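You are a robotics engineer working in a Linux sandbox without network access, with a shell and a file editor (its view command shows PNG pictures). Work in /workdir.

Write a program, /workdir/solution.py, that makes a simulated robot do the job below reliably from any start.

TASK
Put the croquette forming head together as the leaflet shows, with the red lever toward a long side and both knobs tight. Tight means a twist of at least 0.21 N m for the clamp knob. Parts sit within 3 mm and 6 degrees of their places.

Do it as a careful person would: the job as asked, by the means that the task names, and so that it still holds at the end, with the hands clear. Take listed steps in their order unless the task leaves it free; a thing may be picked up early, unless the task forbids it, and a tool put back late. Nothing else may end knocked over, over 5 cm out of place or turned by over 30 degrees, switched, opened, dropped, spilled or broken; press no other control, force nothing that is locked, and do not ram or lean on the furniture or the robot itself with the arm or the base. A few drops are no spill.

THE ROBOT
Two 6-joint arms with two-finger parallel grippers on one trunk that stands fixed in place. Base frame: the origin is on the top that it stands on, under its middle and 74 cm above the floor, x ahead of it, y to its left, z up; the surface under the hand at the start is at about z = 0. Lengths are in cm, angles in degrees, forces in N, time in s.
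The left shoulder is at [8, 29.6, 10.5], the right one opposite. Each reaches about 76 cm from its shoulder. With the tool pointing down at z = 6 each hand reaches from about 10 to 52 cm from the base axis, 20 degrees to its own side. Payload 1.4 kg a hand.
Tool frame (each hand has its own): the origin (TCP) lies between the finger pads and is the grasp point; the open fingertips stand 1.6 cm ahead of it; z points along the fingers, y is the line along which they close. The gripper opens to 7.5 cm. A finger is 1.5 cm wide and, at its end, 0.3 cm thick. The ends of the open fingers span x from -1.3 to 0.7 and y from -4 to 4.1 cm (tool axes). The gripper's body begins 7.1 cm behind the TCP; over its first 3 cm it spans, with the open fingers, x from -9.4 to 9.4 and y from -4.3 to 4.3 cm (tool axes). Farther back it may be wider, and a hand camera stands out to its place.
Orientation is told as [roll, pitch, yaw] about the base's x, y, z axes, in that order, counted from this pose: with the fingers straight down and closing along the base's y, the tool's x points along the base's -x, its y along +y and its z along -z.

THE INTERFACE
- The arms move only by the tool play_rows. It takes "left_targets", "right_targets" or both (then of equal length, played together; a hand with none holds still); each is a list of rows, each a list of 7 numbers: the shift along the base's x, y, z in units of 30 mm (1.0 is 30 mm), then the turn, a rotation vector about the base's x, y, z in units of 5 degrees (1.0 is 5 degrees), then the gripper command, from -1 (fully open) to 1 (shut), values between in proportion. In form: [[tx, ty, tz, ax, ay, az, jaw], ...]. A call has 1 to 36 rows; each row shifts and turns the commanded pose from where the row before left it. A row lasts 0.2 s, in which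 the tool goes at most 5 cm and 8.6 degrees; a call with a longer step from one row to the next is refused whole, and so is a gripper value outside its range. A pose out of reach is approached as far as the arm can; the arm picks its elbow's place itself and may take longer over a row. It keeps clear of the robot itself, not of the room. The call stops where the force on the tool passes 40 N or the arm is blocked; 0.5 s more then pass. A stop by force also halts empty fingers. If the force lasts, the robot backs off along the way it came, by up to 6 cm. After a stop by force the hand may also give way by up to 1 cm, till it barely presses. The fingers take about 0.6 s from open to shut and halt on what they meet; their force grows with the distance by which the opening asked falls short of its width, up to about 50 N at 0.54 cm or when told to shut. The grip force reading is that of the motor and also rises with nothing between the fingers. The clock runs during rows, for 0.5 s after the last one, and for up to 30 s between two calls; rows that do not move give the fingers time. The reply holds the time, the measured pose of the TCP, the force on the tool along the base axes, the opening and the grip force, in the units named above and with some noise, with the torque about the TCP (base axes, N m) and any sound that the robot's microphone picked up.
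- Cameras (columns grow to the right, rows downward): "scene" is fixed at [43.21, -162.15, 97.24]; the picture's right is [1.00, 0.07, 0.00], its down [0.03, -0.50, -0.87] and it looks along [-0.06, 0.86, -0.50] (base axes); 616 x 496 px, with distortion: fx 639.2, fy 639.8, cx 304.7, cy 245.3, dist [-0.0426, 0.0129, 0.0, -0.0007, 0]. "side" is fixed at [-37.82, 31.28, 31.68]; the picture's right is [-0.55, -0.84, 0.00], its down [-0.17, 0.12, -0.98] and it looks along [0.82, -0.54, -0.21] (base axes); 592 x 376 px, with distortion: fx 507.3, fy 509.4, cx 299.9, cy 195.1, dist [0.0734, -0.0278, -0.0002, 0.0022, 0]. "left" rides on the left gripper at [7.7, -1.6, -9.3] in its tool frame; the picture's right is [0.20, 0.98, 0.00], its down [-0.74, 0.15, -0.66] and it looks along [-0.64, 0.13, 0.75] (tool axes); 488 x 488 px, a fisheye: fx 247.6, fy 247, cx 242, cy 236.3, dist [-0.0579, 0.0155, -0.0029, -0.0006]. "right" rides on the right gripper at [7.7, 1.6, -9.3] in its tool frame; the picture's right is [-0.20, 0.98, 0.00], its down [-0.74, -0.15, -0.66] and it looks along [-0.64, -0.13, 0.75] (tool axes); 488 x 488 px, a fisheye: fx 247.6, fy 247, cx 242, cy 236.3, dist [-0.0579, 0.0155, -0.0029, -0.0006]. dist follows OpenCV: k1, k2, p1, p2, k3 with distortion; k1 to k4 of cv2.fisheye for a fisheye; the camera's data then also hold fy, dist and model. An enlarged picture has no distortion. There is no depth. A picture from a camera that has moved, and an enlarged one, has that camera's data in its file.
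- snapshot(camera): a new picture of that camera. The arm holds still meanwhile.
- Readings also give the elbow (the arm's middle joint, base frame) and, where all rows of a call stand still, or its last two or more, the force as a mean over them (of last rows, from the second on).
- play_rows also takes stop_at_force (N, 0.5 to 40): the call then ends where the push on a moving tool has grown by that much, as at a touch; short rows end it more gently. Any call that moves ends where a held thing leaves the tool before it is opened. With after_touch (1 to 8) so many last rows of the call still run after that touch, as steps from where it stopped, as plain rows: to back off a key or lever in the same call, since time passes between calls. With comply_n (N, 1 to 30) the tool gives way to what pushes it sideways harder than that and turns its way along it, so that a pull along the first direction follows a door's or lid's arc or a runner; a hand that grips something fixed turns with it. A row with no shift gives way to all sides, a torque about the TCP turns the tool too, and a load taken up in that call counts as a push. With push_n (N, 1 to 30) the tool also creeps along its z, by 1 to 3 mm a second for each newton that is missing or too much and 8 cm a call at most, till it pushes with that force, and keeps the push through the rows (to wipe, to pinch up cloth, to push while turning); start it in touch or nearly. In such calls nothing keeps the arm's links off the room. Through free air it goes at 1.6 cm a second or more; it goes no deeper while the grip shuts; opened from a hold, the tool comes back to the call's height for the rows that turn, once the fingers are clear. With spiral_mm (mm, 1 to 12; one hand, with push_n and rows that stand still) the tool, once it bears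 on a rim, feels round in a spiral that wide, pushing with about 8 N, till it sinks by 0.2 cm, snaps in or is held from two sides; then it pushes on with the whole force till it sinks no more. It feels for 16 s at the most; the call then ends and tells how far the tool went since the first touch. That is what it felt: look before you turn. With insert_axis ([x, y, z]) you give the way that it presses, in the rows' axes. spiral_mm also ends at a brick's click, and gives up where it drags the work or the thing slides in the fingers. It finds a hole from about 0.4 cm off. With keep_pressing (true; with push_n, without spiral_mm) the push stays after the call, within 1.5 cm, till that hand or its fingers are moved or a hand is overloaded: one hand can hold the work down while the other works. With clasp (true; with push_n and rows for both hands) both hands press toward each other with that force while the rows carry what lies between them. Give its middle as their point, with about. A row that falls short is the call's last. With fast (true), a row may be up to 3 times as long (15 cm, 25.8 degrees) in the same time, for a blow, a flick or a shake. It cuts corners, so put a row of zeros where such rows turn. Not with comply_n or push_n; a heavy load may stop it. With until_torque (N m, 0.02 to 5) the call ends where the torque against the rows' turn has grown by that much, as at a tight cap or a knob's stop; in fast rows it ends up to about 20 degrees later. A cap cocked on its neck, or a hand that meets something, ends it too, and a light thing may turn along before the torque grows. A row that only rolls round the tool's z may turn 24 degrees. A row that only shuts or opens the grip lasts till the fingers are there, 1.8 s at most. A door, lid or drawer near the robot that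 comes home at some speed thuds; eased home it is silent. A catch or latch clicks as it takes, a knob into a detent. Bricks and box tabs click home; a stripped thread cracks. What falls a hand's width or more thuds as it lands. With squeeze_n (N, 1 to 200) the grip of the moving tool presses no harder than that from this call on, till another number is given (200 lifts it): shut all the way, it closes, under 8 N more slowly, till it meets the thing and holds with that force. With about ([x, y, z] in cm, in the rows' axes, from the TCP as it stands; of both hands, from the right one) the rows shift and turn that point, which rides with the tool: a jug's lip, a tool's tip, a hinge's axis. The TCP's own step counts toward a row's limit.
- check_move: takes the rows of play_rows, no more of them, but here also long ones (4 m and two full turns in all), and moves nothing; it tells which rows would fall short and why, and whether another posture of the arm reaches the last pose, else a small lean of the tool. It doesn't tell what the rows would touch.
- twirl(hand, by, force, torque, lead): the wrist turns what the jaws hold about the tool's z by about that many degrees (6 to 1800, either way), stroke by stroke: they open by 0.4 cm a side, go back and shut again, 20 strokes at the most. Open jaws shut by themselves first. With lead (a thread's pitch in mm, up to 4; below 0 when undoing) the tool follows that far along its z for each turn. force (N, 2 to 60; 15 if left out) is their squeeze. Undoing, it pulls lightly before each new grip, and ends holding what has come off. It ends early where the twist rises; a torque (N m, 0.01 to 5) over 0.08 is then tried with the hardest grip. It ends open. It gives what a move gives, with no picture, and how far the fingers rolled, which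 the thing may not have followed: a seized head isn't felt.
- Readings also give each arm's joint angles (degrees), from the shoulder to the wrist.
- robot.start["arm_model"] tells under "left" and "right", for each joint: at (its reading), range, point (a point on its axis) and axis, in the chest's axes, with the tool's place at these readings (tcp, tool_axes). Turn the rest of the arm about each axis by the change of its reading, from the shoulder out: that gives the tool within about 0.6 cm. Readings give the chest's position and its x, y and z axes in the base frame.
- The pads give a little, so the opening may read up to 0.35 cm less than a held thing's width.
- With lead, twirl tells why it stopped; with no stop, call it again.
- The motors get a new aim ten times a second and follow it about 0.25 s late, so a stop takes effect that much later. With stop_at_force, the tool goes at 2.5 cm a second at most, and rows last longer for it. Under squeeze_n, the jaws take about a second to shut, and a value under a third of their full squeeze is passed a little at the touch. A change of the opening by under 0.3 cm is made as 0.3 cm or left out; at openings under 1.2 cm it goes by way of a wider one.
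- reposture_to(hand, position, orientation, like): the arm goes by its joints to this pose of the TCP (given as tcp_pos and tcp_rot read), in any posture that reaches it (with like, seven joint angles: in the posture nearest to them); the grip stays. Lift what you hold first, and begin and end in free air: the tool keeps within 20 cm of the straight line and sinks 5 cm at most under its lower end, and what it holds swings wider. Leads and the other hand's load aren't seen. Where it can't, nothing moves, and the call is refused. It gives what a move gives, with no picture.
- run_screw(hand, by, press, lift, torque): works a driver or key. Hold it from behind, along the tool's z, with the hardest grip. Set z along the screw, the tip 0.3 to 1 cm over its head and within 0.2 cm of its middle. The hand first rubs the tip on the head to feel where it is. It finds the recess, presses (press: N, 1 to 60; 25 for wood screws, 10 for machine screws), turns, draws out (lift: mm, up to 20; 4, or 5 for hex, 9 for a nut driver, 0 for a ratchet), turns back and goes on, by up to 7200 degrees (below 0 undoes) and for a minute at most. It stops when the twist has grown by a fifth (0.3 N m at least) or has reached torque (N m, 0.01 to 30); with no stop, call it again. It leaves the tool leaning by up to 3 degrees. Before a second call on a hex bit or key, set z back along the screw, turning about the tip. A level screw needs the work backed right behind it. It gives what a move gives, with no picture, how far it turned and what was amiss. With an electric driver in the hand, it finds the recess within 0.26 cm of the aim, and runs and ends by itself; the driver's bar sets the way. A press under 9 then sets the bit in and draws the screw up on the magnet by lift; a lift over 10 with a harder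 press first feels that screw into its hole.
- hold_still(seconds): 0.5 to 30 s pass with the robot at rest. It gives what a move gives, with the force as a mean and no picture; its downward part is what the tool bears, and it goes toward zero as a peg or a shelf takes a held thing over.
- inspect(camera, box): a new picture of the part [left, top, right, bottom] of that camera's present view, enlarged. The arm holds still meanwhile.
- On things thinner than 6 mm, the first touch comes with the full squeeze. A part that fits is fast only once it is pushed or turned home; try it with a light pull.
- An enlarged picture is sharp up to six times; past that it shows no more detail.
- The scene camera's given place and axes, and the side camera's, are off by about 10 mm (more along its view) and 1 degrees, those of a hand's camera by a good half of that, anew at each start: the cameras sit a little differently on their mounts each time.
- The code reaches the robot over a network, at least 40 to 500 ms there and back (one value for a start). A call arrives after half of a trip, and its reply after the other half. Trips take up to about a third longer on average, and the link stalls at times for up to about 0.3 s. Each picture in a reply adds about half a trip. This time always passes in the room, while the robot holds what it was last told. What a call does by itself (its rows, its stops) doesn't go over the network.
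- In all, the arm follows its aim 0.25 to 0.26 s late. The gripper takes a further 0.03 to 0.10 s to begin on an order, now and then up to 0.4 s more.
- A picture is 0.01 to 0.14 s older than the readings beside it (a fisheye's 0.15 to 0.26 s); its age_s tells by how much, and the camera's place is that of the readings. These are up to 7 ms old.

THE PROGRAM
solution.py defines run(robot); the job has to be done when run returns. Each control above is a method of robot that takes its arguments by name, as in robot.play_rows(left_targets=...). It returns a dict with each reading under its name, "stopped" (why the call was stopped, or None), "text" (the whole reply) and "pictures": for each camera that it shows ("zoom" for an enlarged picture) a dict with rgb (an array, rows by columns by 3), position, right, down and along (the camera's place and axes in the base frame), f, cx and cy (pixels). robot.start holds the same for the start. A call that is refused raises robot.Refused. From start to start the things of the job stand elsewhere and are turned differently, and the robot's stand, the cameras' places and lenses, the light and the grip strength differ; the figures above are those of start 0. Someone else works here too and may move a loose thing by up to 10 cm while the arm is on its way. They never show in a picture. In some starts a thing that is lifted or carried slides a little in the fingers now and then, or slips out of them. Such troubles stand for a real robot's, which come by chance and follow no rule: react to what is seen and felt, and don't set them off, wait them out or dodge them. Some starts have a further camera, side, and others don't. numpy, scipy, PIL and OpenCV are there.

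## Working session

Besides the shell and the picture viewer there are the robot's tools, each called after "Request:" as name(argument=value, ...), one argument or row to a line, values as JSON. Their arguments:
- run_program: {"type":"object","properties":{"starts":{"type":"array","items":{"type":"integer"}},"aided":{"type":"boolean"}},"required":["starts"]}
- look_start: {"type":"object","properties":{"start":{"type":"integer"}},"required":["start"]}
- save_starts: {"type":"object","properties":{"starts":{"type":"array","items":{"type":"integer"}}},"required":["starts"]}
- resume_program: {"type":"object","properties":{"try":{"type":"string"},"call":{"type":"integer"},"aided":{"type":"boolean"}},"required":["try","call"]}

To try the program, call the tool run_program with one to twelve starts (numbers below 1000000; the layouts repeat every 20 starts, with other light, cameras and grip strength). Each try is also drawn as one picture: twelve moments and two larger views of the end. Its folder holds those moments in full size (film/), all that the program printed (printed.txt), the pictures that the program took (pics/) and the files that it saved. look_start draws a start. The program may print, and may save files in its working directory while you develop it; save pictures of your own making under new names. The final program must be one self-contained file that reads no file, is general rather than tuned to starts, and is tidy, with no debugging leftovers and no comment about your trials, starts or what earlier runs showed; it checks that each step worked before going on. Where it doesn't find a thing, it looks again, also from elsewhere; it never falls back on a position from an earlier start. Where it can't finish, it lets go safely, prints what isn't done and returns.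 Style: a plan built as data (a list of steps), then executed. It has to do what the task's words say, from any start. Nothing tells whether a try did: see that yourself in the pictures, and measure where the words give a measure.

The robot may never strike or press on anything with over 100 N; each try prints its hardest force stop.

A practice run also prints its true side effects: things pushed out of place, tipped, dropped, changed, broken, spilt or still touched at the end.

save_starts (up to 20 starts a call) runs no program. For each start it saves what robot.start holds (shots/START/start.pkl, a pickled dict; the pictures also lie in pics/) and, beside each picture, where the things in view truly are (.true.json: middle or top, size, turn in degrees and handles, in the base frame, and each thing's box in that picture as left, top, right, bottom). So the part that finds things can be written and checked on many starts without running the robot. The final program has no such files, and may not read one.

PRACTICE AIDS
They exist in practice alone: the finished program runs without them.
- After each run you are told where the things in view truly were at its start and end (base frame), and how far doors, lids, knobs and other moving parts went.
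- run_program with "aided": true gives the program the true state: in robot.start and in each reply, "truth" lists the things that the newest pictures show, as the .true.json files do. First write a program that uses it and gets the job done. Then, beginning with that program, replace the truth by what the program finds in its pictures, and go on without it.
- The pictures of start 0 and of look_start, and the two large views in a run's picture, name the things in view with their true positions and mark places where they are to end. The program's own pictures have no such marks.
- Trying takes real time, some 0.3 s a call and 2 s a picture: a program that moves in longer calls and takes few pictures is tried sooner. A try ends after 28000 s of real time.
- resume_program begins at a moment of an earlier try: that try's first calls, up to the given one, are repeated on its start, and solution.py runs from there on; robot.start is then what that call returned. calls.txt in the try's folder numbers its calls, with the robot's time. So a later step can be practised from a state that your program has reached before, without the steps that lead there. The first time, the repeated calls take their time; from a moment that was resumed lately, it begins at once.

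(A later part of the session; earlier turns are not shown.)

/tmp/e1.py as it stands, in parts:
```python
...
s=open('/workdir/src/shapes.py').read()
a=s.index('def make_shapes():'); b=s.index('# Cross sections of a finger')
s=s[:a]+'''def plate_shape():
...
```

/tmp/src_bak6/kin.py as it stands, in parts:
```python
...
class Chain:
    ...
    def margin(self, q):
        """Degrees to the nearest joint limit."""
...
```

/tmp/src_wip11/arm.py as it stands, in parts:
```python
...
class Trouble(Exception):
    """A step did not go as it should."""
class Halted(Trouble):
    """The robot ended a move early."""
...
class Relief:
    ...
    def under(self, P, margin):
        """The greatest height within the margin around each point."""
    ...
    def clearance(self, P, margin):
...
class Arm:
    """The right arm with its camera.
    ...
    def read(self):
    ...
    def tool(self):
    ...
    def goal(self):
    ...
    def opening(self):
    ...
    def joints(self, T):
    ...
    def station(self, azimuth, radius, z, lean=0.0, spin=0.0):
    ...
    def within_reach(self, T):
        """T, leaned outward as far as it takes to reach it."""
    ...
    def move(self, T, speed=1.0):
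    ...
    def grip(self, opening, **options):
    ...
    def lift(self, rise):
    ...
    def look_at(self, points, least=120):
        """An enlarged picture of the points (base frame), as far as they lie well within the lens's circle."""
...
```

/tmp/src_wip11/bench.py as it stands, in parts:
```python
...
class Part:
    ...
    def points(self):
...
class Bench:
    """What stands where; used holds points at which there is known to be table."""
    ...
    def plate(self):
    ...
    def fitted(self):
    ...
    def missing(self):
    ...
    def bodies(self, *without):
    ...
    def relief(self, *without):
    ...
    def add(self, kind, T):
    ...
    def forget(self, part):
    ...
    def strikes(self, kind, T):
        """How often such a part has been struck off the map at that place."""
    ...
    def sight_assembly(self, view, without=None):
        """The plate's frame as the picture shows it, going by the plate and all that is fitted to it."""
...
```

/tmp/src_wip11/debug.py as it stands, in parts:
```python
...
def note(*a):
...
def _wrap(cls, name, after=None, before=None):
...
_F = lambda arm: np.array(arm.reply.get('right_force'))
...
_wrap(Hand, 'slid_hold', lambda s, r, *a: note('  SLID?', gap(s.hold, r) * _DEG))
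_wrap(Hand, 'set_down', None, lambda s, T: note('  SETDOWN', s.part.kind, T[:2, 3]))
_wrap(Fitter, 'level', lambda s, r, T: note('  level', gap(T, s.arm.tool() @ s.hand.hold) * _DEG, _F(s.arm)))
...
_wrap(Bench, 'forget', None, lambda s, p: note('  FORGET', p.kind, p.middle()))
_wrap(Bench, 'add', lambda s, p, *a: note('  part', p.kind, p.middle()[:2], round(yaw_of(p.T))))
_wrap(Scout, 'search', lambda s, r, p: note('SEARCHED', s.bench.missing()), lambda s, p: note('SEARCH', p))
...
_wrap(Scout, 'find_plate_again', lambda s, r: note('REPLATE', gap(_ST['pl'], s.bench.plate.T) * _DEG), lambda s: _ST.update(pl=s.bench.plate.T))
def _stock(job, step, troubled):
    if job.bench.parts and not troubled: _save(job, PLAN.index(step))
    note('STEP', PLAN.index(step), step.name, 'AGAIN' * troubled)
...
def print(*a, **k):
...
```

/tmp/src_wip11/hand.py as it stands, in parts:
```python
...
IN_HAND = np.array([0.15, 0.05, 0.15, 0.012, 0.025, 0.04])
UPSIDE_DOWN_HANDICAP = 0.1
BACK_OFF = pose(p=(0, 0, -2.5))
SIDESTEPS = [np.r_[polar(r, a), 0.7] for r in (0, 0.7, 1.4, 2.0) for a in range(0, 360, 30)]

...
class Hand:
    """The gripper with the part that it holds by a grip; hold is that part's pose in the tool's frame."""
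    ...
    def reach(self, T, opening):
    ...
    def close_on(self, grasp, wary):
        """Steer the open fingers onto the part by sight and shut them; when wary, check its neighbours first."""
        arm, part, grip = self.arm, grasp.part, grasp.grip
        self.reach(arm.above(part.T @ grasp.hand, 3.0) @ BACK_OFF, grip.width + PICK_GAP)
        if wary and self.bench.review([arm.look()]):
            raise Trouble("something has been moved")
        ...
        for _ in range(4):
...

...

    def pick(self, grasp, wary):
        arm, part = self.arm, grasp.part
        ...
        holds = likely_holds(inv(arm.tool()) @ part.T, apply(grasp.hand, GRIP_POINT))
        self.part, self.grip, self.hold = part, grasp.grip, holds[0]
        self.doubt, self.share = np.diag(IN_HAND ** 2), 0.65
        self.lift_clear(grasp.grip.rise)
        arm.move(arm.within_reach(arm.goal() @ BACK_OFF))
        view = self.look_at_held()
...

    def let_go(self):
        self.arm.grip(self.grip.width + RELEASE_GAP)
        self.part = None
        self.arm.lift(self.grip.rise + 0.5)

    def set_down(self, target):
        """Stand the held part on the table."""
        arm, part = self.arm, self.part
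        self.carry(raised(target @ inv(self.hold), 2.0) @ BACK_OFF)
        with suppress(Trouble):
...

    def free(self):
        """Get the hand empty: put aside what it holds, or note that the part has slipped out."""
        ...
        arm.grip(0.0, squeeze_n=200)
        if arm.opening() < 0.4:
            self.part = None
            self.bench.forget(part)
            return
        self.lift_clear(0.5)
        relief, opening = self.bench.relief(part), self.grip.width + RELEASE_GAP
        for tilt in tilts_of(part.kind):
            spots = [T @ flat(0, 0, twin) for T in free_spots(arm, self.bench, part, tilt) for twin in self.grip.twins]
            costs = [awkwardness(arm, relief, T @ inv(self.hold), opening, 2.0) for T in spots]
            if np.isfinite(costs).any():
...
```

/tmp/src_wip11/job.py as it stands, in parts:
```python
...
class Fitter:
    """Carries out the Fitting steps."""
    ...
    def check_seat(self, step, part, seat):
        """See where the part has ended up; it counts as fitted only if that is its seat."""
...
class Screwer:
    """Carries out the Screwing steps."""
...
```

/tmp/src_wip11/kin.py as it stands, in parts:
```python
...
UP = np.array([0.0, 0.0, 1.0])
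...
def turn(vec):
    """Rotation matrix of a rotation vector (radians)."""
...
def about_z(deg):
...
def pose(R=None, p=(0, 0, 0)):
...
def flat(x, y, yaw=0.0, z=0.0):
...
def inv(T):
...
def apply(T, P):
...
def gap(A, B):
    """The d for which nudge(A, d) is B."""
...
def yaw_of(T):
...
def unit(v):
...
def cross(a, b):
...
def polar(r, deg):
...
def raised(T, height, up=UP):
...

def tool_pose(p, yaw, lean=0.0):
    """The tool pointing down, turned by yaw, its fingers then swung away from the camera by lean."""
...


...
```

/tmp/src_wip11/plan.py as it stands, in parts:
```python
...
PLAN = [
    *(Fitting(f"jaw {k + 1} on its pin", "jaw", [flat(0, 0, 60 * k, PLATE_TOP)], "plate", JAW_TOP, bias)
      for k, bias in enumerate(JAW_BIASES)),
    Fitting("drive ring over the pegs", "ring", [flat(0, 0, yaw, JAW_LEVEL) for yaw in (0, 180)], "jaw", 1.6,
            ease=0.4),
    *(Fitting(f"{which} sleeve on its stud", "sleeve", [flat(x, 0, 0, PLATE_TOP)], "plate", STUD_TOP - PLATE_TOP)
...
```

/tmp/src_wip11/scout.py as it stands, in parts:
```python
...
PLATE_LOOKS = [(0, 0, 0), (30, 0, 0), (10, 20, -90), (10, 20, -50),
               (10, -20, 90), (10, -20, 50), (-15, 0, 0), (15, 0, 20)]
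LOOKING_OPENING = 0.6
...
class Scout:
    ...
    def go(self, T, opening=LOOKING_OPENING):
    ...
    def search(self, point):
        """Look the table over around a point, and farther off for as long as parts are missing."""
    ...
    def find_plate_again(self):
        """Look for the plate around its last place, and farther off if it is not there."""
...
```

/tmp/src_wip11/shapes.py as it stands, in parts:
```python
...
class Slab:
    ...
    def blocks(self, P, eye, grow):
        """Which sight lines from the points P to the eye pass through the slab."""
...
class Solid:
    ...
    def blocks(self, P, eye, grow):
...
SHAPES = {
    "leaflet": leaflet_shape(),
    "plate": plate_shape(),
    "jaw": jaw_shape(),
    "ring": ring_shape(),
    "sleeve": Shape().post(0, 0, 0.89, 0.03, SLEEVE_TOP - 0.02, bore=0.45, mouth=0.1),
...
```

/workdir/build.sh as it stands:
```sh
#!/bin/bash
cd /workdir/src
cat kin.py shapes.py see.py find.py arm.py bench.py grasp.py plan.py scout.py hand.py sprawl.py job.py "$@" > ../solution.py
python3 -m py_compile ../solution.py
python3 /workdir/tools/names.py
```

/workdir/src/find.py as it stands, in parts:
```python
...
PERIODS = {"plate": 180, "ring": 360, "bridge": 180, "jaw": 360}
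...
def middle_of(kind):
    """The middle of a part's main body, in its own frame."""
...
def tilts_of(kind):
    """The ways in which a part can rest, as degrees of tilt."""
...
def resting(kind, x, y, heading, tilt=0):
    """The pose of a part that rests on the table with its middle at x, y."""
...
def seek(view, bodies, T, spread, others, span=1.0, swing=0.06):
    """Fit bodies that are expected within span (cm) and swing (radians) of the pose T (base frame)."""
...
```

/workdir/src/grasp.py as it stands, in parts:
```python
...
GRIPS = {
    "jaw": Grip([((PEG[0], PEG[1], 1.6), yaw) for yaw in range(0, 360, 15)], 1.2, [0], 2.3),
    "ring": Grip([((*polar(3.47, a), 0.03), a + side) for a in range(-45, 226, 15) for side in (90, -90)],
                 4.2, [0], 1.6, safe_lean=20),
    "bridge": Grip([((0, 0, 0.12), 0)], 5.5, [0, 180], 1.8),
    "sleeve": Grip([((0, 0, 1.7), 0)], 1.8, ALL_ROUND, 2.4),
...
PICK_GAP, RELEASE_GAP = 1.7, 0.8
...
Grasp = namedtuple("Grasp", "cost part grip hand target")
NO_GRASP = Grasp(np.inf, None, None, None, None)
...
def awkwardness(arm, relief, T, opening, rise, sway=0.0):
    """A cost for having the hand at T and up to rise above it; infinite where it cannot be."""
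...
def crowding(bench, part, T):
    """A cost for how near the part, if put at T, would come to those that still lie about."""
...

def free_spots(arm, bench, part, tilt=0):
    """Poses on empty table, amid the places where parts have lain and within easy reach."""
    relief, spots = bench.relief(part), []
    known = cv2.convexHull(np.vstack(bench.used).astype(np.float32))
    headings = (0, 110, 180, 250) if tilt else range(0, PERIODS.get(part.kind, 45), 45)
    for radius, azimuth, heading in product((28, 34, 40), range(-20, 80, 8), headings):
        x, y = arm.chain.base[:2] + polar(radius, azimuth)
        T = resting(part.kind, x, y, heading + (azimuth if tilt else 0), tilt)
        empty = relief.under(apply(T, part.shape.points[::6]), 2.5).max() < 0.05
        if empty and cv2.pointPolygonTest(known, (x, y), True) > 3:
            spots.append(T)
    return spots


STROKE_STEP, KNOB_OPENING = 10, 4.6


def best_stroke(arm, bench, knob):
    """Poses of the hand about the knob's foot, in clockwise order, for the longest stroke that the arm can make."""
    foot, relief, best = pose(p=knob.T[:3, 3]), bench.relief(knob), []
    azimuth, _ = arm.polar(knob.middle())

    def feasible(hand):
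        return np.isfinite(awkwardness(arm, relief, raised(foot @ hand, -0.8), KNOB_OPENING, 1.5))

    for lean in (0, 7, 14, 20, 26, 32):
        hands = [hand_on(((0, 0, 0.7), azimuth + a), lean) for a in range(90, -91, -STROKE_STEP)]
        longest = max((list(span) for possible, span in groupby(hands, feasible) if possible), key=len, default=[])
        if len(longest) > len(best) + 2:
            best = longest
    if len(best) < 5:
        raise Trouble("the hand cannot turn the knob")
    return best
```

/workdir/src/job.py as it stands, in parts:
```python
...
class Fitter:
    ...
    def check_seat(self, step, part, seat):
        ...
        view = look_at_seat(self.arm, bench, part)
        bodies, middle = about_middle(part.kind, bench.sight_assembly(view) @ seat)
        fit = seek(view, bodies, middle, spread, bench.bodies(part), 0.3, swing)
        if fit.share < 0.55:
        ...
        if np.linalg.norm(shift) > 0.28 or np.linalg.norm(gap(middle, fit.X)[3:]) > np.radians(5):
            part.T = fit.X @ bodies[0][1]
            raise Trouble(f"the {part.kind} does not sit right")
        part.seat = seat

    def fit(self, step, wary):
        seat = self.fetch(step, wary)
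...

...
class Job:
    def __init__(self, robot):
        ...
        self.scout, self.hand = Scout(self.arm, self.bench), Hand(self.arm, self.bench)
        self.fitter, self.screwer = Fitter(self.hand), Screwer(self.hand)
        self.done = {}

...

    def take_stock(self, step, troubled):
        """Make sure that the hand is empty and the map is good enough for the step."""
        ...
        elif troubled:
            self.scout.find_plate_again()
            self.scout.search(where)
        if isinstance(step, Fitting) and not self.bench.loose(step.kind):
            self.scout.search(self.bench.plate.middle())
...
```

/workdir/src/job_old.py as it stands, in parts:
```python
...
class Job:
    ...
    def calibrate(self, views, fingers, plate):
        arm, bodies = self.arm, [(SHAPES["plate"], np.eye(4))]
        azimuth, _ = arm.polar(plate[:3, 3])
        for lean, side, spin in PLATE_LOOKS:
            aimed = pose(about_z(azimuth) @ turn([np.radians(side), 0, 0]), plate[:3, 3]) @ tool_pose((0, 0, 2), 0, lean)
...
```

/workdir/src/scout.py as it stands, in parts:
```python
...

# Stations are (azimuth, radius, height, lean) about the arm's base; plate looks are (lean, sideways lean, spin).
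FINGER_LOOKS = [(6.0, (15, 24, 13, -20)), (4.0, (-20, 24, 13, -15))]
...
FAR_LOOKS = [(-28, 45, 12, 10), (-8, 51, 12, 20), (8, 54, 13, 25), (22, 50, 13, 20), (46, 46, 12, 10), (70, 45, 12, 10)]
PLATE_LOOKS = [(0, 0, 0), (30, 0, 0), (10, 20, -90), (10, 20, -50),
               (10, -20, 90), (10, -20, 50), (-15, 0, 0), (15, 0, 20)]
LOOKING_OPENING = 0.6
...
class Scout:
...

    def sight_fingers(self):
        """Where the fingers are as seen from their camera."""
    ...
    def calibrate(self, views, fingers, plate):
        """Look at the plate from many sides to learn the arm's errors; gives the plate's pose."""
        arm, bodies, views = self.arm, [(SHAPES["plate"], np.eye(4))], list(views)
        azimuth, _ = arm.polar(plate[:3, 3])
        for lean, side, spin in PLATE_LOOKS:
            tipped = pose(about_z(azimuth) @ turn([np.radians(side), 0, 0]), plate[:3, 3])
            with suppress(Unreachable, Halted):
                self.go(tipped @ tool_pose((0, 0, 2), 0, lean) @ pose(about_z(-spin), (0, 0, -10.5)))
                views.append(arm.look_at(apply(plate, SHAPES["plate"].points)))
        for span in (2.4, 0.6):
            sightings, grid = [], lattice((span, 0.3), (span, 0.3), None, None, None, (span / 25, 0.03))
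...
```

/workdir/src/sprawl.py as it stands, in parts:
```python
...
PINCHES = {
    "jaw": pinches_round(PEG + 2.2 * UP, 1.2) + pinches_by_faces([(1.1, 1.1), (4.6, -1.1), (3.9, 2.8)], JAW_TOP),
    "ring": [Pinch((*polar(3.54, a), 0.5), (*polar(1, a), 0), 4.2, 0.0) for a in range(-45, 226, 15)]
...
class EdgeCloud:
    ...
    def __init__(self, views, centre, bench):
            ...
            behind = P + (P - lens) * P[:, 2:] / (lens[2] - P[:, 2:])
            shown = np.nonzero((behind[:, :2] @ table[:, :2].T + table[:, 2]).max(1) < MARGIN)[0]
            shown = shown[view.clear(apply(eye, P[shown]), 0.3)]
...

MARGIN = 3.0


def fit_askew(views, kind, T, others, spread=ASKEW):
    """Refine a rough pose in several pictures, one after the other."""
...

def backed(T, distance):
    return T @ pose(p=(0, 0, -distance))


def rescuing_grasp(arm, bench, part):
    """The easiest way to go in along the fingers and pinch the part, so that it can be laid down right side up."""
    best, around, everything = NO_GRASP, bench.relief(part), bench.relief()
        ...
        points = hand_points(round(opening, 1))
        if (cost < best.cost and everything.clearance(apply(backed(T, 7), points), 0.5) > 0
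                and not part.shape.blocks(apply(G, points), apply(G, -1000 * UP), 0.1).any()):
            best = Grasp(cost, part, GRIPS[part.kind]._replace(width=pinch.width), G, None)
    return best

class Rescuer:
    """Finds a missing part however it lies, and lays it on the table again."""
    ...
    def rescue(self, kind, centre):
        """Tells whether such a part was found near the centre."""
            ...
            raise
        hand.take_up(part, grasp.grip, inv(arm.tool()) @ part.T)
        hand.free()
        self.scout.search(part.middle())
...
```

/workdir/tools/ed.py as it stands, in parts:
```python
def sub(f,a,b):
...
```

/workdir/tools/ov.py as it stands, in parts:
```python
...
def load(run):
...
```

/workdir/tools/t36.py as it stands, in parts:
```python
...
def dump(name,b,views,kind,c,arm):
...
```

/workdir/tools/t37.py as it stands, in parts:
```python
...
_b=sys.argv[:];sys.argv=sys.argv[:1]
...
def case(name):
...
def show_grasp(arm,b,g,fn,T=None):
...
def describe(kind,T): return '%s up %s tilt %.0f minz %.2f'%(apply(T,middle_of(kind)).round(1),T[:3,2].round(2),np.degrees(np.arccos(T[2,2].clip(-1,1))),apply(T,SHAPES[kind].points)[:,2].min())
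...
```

View /tmp/a.png

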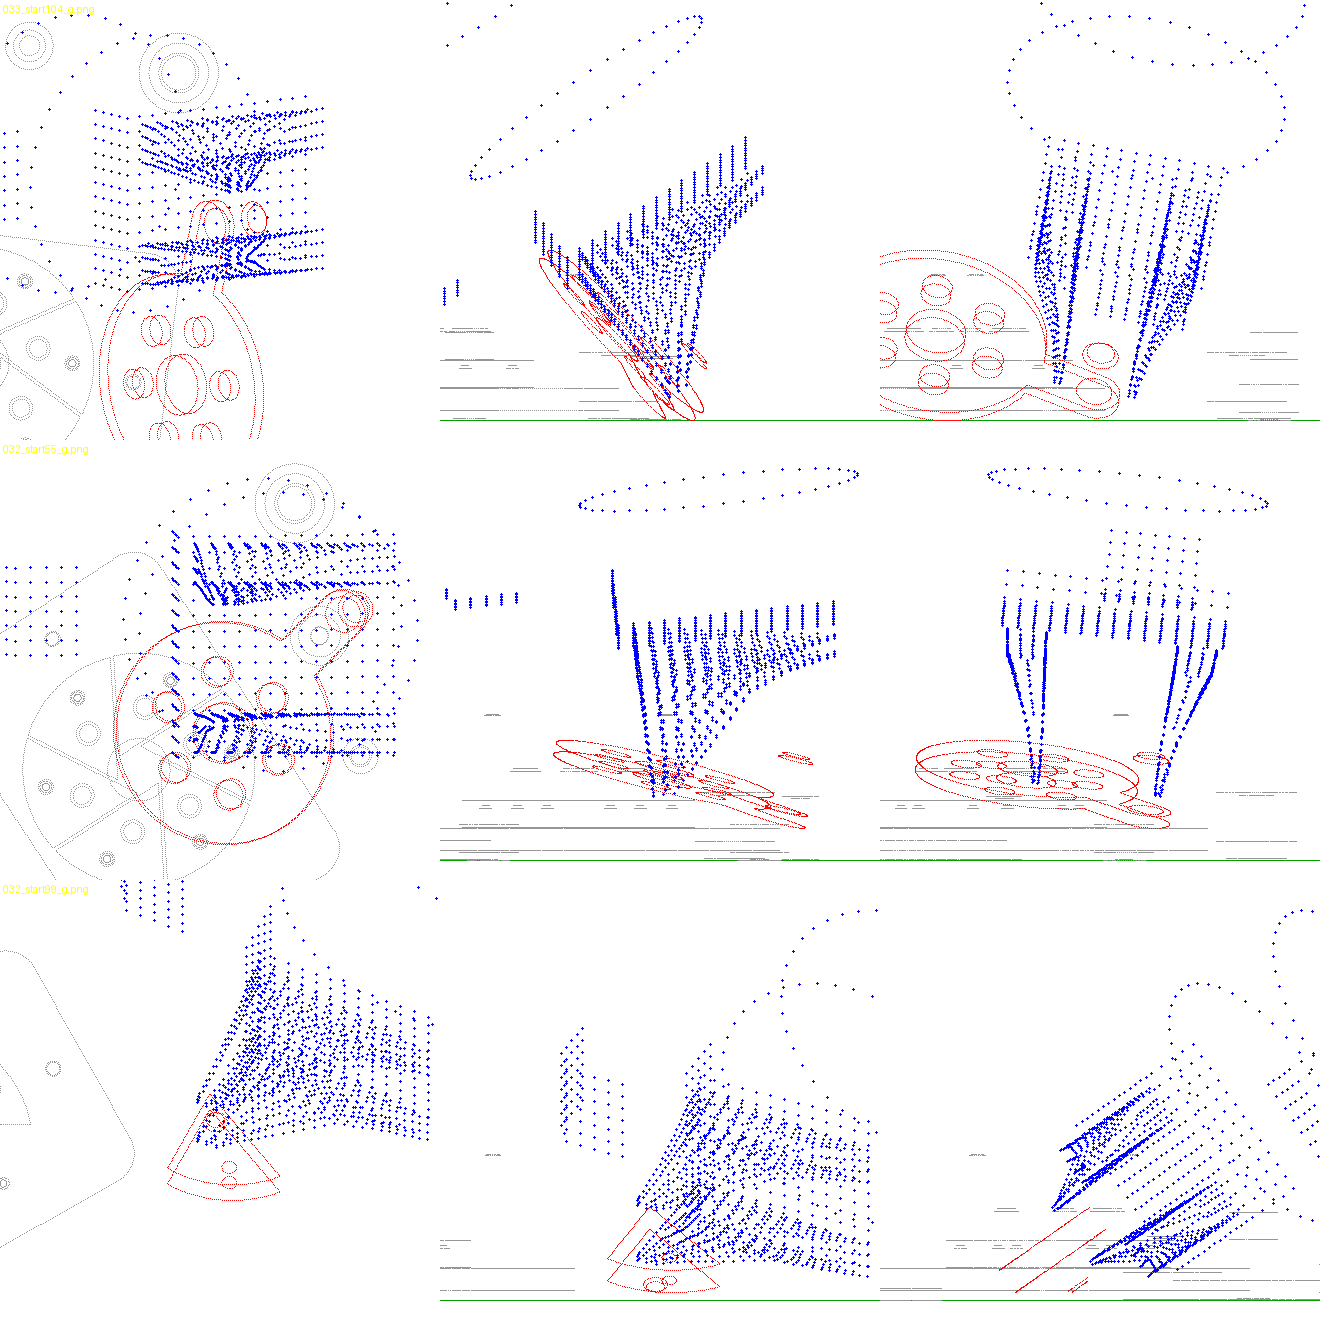

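```bash
cd /workdir; python3 - <<'E'
exec(open('/workdir/tools/ed.py').read())
# geometry helpers
sub('kin.py','''def tool_pose(''','''def backed(T, distance):
    """The tool's pose T drawn back along the fingers."""
    return T @ pose(p=(0, 0, -distance))


def tool_pose(''')
sub('sprawl.py','''def backed(T, distance):
    return T @ pose(p=(0, 0, -distance))


''','')
sub('sprawl.py','[(1.1, 1.1), (4.6, -1.1), (3.9, 2.8)]','[(1.35, 1.1), (4.5, -0.9), (3.9, 2.6)]')
sub('sprawl.py','''        if (cost < best.cost and everything.clearance(apply(backed(T, 7), points), 0.5) > 0
                and not part.shape.blocks(apply(G, points), apply(G, -1000 * UP), 0.1).any()):
            best = Grasp(cost, part, GRIPS[part.kind]._replace(width=pinch.width), G, None)
''','''        if cost < best.cost and everything.clearance(apply(backed(T, 7), points), 0.5) > 0:
            cost += sum(extra for room, extra in ((0.1, np.inf), (0.4, 1.0))
                        if part.shape.blocks(apply(G, points), apply(G, -1000 * UP), room).any())
            if cost < best.cost:
                best = Grasp(cost, part, GRIPS[part.kind]._replace(width=pinch.width), G, None)
''')
sub('sprawl.py','''        hand.take_up(part, grasp.grip, inv(arm.tool()) @ part.T)
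''','''        hand.note_held(part, grasp.grip, inv(arm.tool()) @ part.T)
        arm.lift(max(2.0, 1.0 - bench.relief(part).clearance(part.points(), 1.0)))
''')
sub('sprawl.py','''

MARGIN = 3.0
''','')
sub('sprawl.py','< MARGIN)','< 3.0)')
# hand
sub('hand.py','BACK_OFF = pose(p=(0, 0, -2.5))\n','BACK_OFF = 2.5\n')
sub('hand.py','arm.above(part.T @ grasp.hand, 3.0) @ BACK_OFF,','backed(arm.above(part.T @ grasp.hand, 3.0), BACK_OFF),')
sub('hand.py','arm.goal() @ BACK_OFF','backed(arm.goal(), BACK_OFF)')
sub('hand.py','raised(target @ inv(self.hold), 2.0) @ BACK_OFF','backed(raised(target @ inv(self.hold), 2.0), BACK_OFF)')
sub('hand.py','''        self.part, self.grip, self.hold = part, grasp.grip, holds[0]
        self.doubt, self.share = np.diag(IN_HAND ** 2), 0.65
''','''        self.note_held(part, grasp.grip, holds[0])
''')
sub('hand.py','''    def pick(self''','''    def note_held(self, part, grip, hold):
        self.part, self.grip, self.hold = part, grip, hold
        self.doubt, self.share = np.diag(IN_HAND ** 2), 0.65

    def pick(self''')
sub('hand.py','''        self.part = None
        self.arm.lift(self.grip.rise + 0.5)
''','''        self.part = None
        if abs(self.hold[1, 2]) > 0.7:  # held by its faces, the part now rests on the lower finger
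            self.arm.move(self.arm.within_reach(backed(self.arm.goal(), 6.0)), 0.6)
        self.arm.lift(self.grip.rise + 0.5)
''')
sub('hand.py','''        if arm.opening() < 0.4:
            self.part = None
''','''        if arm.opening() < 0.2:
            self.part, part.T = None, arm.tool() @ self.hold
''')
sub('hand.py','''        for tilt in tilts_of(part.kind):
            spots = [T @ flat(0, 0, twin) for T in free_spots(arm, self.bench, part, tilt) for twin in self.grip.twins]
''','''        for askew, tilt in product((0, 15, 30, 40, 48, 56), tilts_of(part.kind)):
            spots = [self.propped(T @ flat(0, 0, twin), askew)
                     for T in free_spots(arm, self.bench, part, tilt) for twin in self.grip.twins]
''')
sub('hand.py','''    def free(self):''','''    def propped(self, T, askew):
        """The held part's pose T on the table, tipped up by so many degrees to make room for the hand."""
        middle = pose(p=apply(T, middle_of(self.part.kind)))
        axis = unit(cross(UP, (T @ inv(self.hold))[:3, 2]))
        T = middle @ pose(turn(np.radians(askew) * axis)) @ inv(middle) @ T
        return raised(T, -(self.part.shape.points @ T[2, :3]).min() - T[2, 3])

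    def free(self):''')
# scout
sub('scout.py','''    def sight_fingers(self):''','''    def circle(self, centre, distance):
        """Take the hand round a point of the table at that distance; yields at every place that it gets to."""
        azimuth, _ = self.arm.polar(centre)
        for lean, side, spin in CIRCLE_LOOKS:
            tipped = pose(about_z(azimuth) @ turn([np.radians(side), 0, 0]), centre * (1, 1, 0))
            with suppress(Unreachable, Halted):
                self.go(backed(tipped @ tool_pose((0, 0, 2), 0, lean) @ pose(about_z(-spin)), distance))
                yield

    def sight_fingers(self):''')
sub('scout.py','''        arm, bodies, views = self.arm, [(SHAPES["plate"], np.eye(4))], list(views)
        azimuth, _ = arm.polar(plate[:3, 3])
        for lean, side, spin in PLATE_LOOKS:
            tipped = pose(about_z(azimuth) @ turn([np.radians(side), 0, 0]), plate[:3, 3])
            with suppress(Unreachable, Halted):
                self.go(tipped @ tool_pose((0, 0, 2), 0, lean) @ pose(about_z(-spin), (0, 0, -10.5)))
                views.append(arm.look_at(apply(plate, SHAPES["plate"].points)))
''','''        arm, bodies = self.arm, [(SHAPES["plate"], np.eye(4))]
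        views = views + [arm.look_at(apply(plate, SHAPES["plate"].points)) for _ in self.circle(plate[:3, 3], 10.5)]
''')
sub('scout.py','''PLATE_LOOKS = [(0, 0, 0), (30, 0, 0), (10, 20, -90), (10, 20, -50),
               (10''','''CIRCLE_LOOKS = [(0, 0, 0), (30, 0, 0), (10, 20, -90), (10, 20, -50),
                (10''')
sub('scout.py','plate looks are','looks round a point are')
# job
sub('job.py','''bench.sight_assembly(view) @ seat)
        fit = seek(view, bodies, middle, spread, bench.bodies(part), 0.3, swing)''','''bench.sight_assembly(view, part) @ seat)
        fit = seek(view, bodies, middle, spread, bench.bodies(part), 0.3, swing)''')
sub('job.py','''            part.T = fit.X @ bodies[0][1]
''','''            part.T, part.seat = fit.X @ bodies[0][1], None
''')
sub('job.py','''    def fit(self, step, wary):''','''    def check_jaws(self):
        """See that no fitted jaw has been knocked out of place, as long as nothing can lie over them."""
        arm, bench = self.arm, self.bench
        above = [part for part in bench.parts if part.points()[:, 2].min() > 1.0]
        if above and all(part.kind == "jaw" for part in above) and not bench.missing():
            azimuth, radius = arm.polar(bench.plate.middle())
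            self.hand.reach(arm.station(azimuth, radius + 3, 11.5), LOOKING_OPENING)
            for jaw in bench.fitted():
                self.check_seat(PLAN[0], jaw, jaw.seat)

    def fit(self, step, wary):''')
sub('job.py','''        self.fitter, self.screwer = Fitter(self.hand), Screwer(self.hand)
''','''        self.fitter, self.screwer, self.rescuer = Fitter(self.hand), Screwer(self.hand), Rescuer(self.hand, self.scout)
''')
sub('job.py','''            self.scout.find_plate_again()
            self.scout.search(where)
''','''            self.recover(where)
''')
sub('job.py','''    def take_stock(''','''    def recover(self, where):
        """After a mishap at that place, look everything over and bring back what has come down badly."""
        bench = self.bench
        self.scout.find_plate_again()
        self.scout.search(where)
        for part in bench.parts:
            if part.seat is None and bench.strikes(part.kind, part.T) == 2:
                bench.forget(part)  # it may not lie the way it seems to
        for kind in bench.missing():
            for last_seen in [part for part in bench.struck if part.kind == kind][-1:] + [bench.plate]:
                if self.rescuer.rescue(kind, last_seen.middle()):
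                    break
        self.fitter.check_jaws()

    def take_stock(''')
E
cat > src/drop.py <<'E'

# dev hook: open the jaws in mid-carry
_DROP = {'armed': False, 'steps': None}
_pj = Arm.play_joints
def _pj2(s, path, **k):
    if _DROP['armed'] and len(path) > 6:
        _DROP['armed'] = False; rng = _DROP['rng']; hand = _ST['job'].hand
        n = max(1, int(len(path) * rng.uniform(*DROP_SPAN[hand.part.kind])))
        _pj(s, path[:n], **k)
        if rng.uniform() < DROP_TIP.get(hand.part.kind, 0):
            T = raised(s.goal(), 2.0); T = pose(turn(np.radians(rng.choice([-1, 1]) * rng.uniform(35, 55)) * about_z(s.polar(T[:3, 3])[0])[:, 0]) @ T[:3, :3], T[:3, 3])
            if s.margin(T) > 2: s.move(T, 2.0); path, n = [s.joints(T)] * 6, 1
        s.asked = s.opening() + 1.5
        _pj(s, (path + path[-1:] * 5)[n:n + 4], **k)
        note('DROPPED', hand.part.kind, 'at', s.tool()[:3, 3], 'plate', _ST['job'].bench.plate.T[:2, 3])
        s.asked = 0.0
        _pj(s, (path + path[-1:] * 5)[n + 3:n + 4], **k)
        raise Halted('dropped')
    _pj(s, path, **k)
Arm.play_joints = _pj2
def _stock2(job, step, troubled):
    _ST['job'], _ST['step'] = job, step
    if _DROP['steps'] is None:
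        _DROP['rng'] = np.random.default_rng(int(abs(_ST['start']['right_tcp_pos'][0] * 1000 + _ST['start']['right_force'][0] * 77 + _ST['start']['left_force'][1] * 1300)))
        _DROP['steps'] = dict(DROPS)
_wrap(Job, 'take_stock', None, _stock2)
def _arm_drop(fitter, step, seat):
    key = next((k for k in _DROP['steps'] if step.name.startswith(k)), None)
    if key and _DROP['steps'][key] > 0:
        _DROP['steps'][key] -= 1; _DROP['armed'] = True
_wrap(Fitter, 'enter', None, _arm_drop)
E
python3 - <<'E'
exec(open('/workdir/tools/ed.py').read())
sub('debug.py','''def _stock(job''','''def _describe(kind, T): return '%s up %s tilt %.0f minz %.2f' % (apply(T, middle_of(kind)).round(1), T[:3, 2].round(2), np.degrees(np.arccos(T[2, 2].clip(-1, 1))), apply(T, SHAPES[kind].points)[:, 2].min())
_find_askew = find_askew
def find_askew(views, bench, kind, centre):
    was, _ST['rec'], out, ev = _ST.get('rec'), False, [], Bench.evidence
    def ev2(s, views, kind, T, *w):
        e = ev(s, views, kind, T, *w); out.append((round(e.share, 2), round(e.weight, 1), len(out), _describe(kind, T))); return e
    Bench.evidence = ev2; a = _ST['jobb'].arm
    _pk.dump(dict(parts=[(p.kind, p.T, p.seat) for p in bench.parts], leaflet=bench.fixtures[1][1], used=bench.used, kind=kind, c=centre, ids=[v.id for v in views], arm=dict(offsets=a.offsets, mount=a.mount)), open('case%d.pkl' % _ST['n'], 'wb'))
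    try: T = _find_askew(views, bench, kind, centre)
    finally: _ST['rec'], Bench.evidence = was, ev
    note('ASKEW', kind, 'near', centre, len(views), 'views ->', T is not None and _describe(kind, T))
    for o in sorted(out, reverse=True)[:3]: note('     cand', *o)
    return T
_wrap(Rescuer, 'close_on', lambda s, r, g: note('  SNATCHED w %.2f' % s.arm.opening(), _describe(g.part.kind, g.part.T), gap(g.part.T @ g.hand, s.arm.tool()) * _DEG, _F(s.arm)), lambda s, g: note('  SNATCH cost %.1f width' % g.cost, g.grip.width, 'z', (g.part.T @ g.hand)[:3, 2], 'y', (g.part.T @ g.hand)[:3, 1], 'q', np.degrees(s.arm.joints(g.part.T @ g.hand)).round()))
_wrap(Fitter, 'check_jaws', None, lambda s: note('JAWCHECK'))
def _stock(job''')
sub('debug.py','''    if job.bench.parts and not troubled''','''    _ST['jobb'] = job
    if job.bench.parts and not troubled''')
sub('debug.py',"s.part.kind, T[:2, 3]))","s.part.kind, _describe(s.part.kind, T)))")
sub('debug.py',"p.middle()[:2], round(yaw_of(p.T))))","p.middle()[:2], round(yaw_of(p.T)), round(p.T[2, 2], 1)))")
E
cat > src/cfg.py <<'E'
SKIP=(7,8,9,10,11,12,13,14,15)
DROPS={'jaw 2':1,'jaw 4':1,'jaw 6':1,'drive':2}
DROP_SPAN={'jaw':(0.1,0.7),'ring':(0.35,0.75)}
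DROP_TIP={'jaw':0.7}
ATTEMPTS=9
E
./build.sh debug.py drop.py cfg.py; cat >> tools/t37.py <<'E'
        if g is not NO_GRASP:
            h=Hand(arm,b);h.note_held(part,g.grip,inv(g.hand));arm.grip=lambda *a,**k:0;arm.opening=lambda:1.0;h.lift_clear=lambda r:0
            h.set_down=lambda U:(print('down',describe(kind,U),'z',(U@g.hand)[:3,2],'y',(U@g.hand)[:3,1],'q',np.degrees(arm.joints(U@g.hand)).round()),setattr(part,'T',U),show_grasp(arm,b,g,'/tmp/%s_d.png'%_b[1]))
            t=time.time();h.free();print('%.0fs'%(time.time()-t))
E
(python3 tools/t37.py 033_start104 > /tmp/o1 2>&1 &  python3 tools/t37.py 032_start55 > /tmp/o2 2>&1; wait); python3 tools/t37.py 032_start99 | tail -4; tail -n4 /tmp/o1 /tmp/o2
```

```text
grasp 0s 5.149482520645382
1.4 z [ 0.818  0.073 -0.57 ] y [-0.561 -0.11  -0.82 ] q [ 65.  23. 119.   4. 134. -45.]
down [18.7  1.5  1.1] up [-0.41  0.29  0.87] tilt 30 minz 0.00 z [-0.709  0.497 -0.5  ] y [-0.41   0.287  0.866] q [ 41.  40.  94.  71.  31. -23.]
1s
==> /tmp/o1 <==
grasp 2s 4.241628355143152
1.8 z [ 0.379 -0.44  -0.814] y [ 0.563  0.808 -0.175] q [  6.  46.  63.  44. 121.  31.]
down [ 26.2 -10.6   2.8] up [0.25 0.43 0.87] tilt 30 minz -0.00 z [ 0.383  0.663 -0.643] y [-0.866  0.5    0.   ] q [ 62. -25. 156.  -5.  94.   0.]
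0s

==> /tmp/o2 <==
    t=time.time();h.free();print('%.0fs'%(time.time()-t))
                  ~~~~~~^^
  File "<string>", line 183, in free
Trouble: there is no room to put the ring down
```

```bash
cd /workdir; cat > /tmp/t.py <<'E'
import sys;sys.argv=sys.argv[:1]
exec(open('/workdir/tools/t37.py').read())
arm,b,views,kind,c=case('032_start55');T=pickle.load(open('/tmp/032_start55.T','rb'));part=b.add(kind,T)
print([(p.kind,p.middle()[:2].round(),p.seat is not None) for p in b.parts]);print(len(free_spots(arm,b,part)))
print(cv2.convexHull(np.vstack(b.used).astype(np.float32))[:,0].round()[::3])
E
python3 /tmp/t.py
```

```text
[('plate', array([ 43., -25.]), True), ('bridge', array([ 36., -35.]), False), ('jaw', array([ 40., -27.]), True), ('jaw', array([ 44., -28.]), True), ('jaw', array([ 43., -21.]), True), ('jaw', array([ 47., -26.]), True), ('jaw', array([ 40., -23.]), True), ('jaw', array([ 46., -23.]), True), ('nozzle', array([ 47., -10.]), False), ('knob', array([ 45., -45.]), False), ('knob', array([ 50., -16.]), False), ('tube', array([25., -8.]), False), ('sleeve', array([ 54., -21.]), False), ('sleeve', array([ 68., -38.]), False), ('ring', array([ 47., -22.]), False)]
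0
[[ 69. -38.]
 [ 48.  -8.]
 [ 36.  -1.]
 [ 11.  -2.]
 [ 24. -46.]
 [ 58. -43.]]
```

```bash
cd /workdir; python3 - <<'E'
exec(open('/workdir/tools/ed.py').read())
s=open('/workdir/src/grasp.py').read()
a=s.index('def free_spots');b=s.index('STROKE_STEP, KNOB_OPENING')
s=s[:a]+'''def free_spots(arm, bench, part, tilt=0):
    """Poses on empty table amid the places where parts have lain; roomy ones within easy reach, if there are any."""
    relief, spots = bench.relief(part), []
    known = cv2.convexHull(np.vstack(bench.used).astype(np.float32))
    headings = (0, 110, 180, 250) if tilt else range(0, PERIODS.get(part.kind, 45), 45)
    for room, radii, step in ((2.5, (28, 34, 40), 8), (1.25, range(22, 48, 3), 6)):
        for radius, azimuth, heading in product(radii, range(-20, 80, step), headings):
            x, y = arm.chain.base[:2] + polar(radius, azimuth)
            T = resting(part.kind, x, y, heading + (azimuth if tilt else 0), tilt)
            empty = relief.under(apply(T, part.shape.points[::6]), room).max() < 0.05
            if empty and cv2.pointPolygonTest(known, (x, y), True) > 3:
                spots.append(T)
        if len(spots) > 3:
            break
    return spots


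def propped(part, T, hold, askew):
    """A held part's pose T on the table, tipped up by so many degrees to make room for the hand."""
    middle, axis = pose(p=apply(T, middle_of(part.kind))), unit(cross(UP, (T @ inv(hold))[:3, 2]))
    T = middle @ pose(turn(np.radians(askew) * axis)) @ inv(middle) @ T
    return raised(T, -(part.shape.points @ T[2, :3]).min() - T[2, 3])


def place_to_lay(arm, bench, part, grip, hold):
    """Where a held part is best put down; a flat one may be let go at a slant from which it falls right side up."""
    relief, best, least = bench.relief(part), None, np.inf
    for tilt, askew in product(tilts_of(part.kind), (0, 15, 30, 40, 48, 56)):
        handicap = 4 * (tilt > 0) + askew * (0.06 if part.kind in PERIODS else 0.4)
        for spot in free_spots(arm, bench, part, tilt) if handicap < least else []:
            extra = handicap + crowding(bench, part, spot)
            for twin in grip.twins if extra < least else []:
                T = propped(part, spot @ flat(0, 0, twin), hold, askew)
                cost = extra + awkwardness(arm, relief, T @ inv(hold), grip.width + RELEASE_GAP, 2.0)
                if cost < least:
                    best, least = T, cost
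    if best is None:
        raise Trouble(f"there is no room to put the {part.kind} down")
    return best


'''+s[b:]
open('/workdir/src/grasp.py','w').write(s)
s=open('/workdir/src/hand.py').read()
a=s.index('    def propped');b=s.index('    def free(')
s=s[:a]+s[b:]
a=s.index('        relief, opening = self.bench.relief(part), self.grip.width + RELEASE_GAP')
s=s[:a]+'        self.set_down(place_to_lay(arm, self.bench, part, self.grip, self.hold))\n'
open('/workdir/src/hand.py','w').write(s)
E
./build.sh debug.py drop.py cfg.py;(python3 tools/t37.py 033_start104 > /tmp/o1 2>&1 &  python3 tools/t37.py 032_start55 > /tmp/o2 2>&1; wait); python3 tools/t37.py 032_start99 | tail -4; tail -n4 /tmp/o1 /tmp/o2;python3 tools/mont.py /tmp/a.png 1 0 /tmp/033_start104_d.png /tmp/032_start55_d.png /tmp/032_start99_d.png
```

```text
grasp 0s 5.149482520645382
1.4 z [ 0.818  0.073 -0.57 ] y [-0.561 -0.11  -0.82 ] q [ 65.  23. 119.   4. 134. -45.]
down [18.7  1.5  1.1] up [-0.41  0.29  0.87] tilt 30 minz 0.00 z [-0.709  0.497 -0.5  ] y [-0.41   0.287  0.866] q [ 41.  40.  94.  71.  31. -23.]
1s
==> /tmp/o1 <==
grasp 2s 4.241628355143152
1.8 z [ 0.379 -0.44  -0.814] y [ 0.563  0.808 -0.175] q [  6.  46.  63.  44. 121.  31.]
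down [ 26.2 -10.6   2.8] up [0.25 0.43 0.87] tilt 30 minz -0.00 z [ 0.383  0.663 -0.643] y [-0.866  0.5    0.   ] q [ 62. -25. 156.  -5.  94.   0.]
1s

==> /tmp/o2 <==
grasp 0s 1.0825077865123007
4.2 z [ 0.135 -0.069 -0.988] y [-0.274  0.956 -0.104] q [19. 38. 71. 64. 95. -0.]
down [14.5 -6.5  1.9] up [0.18 0.18 0.97] tilt 15 minz 0.00 z [ 0.062  0.062 -0.996] y [-0.707  0.707  0.   ] q [ 74.   7. 118.  49.  91.  26.]
1s
```

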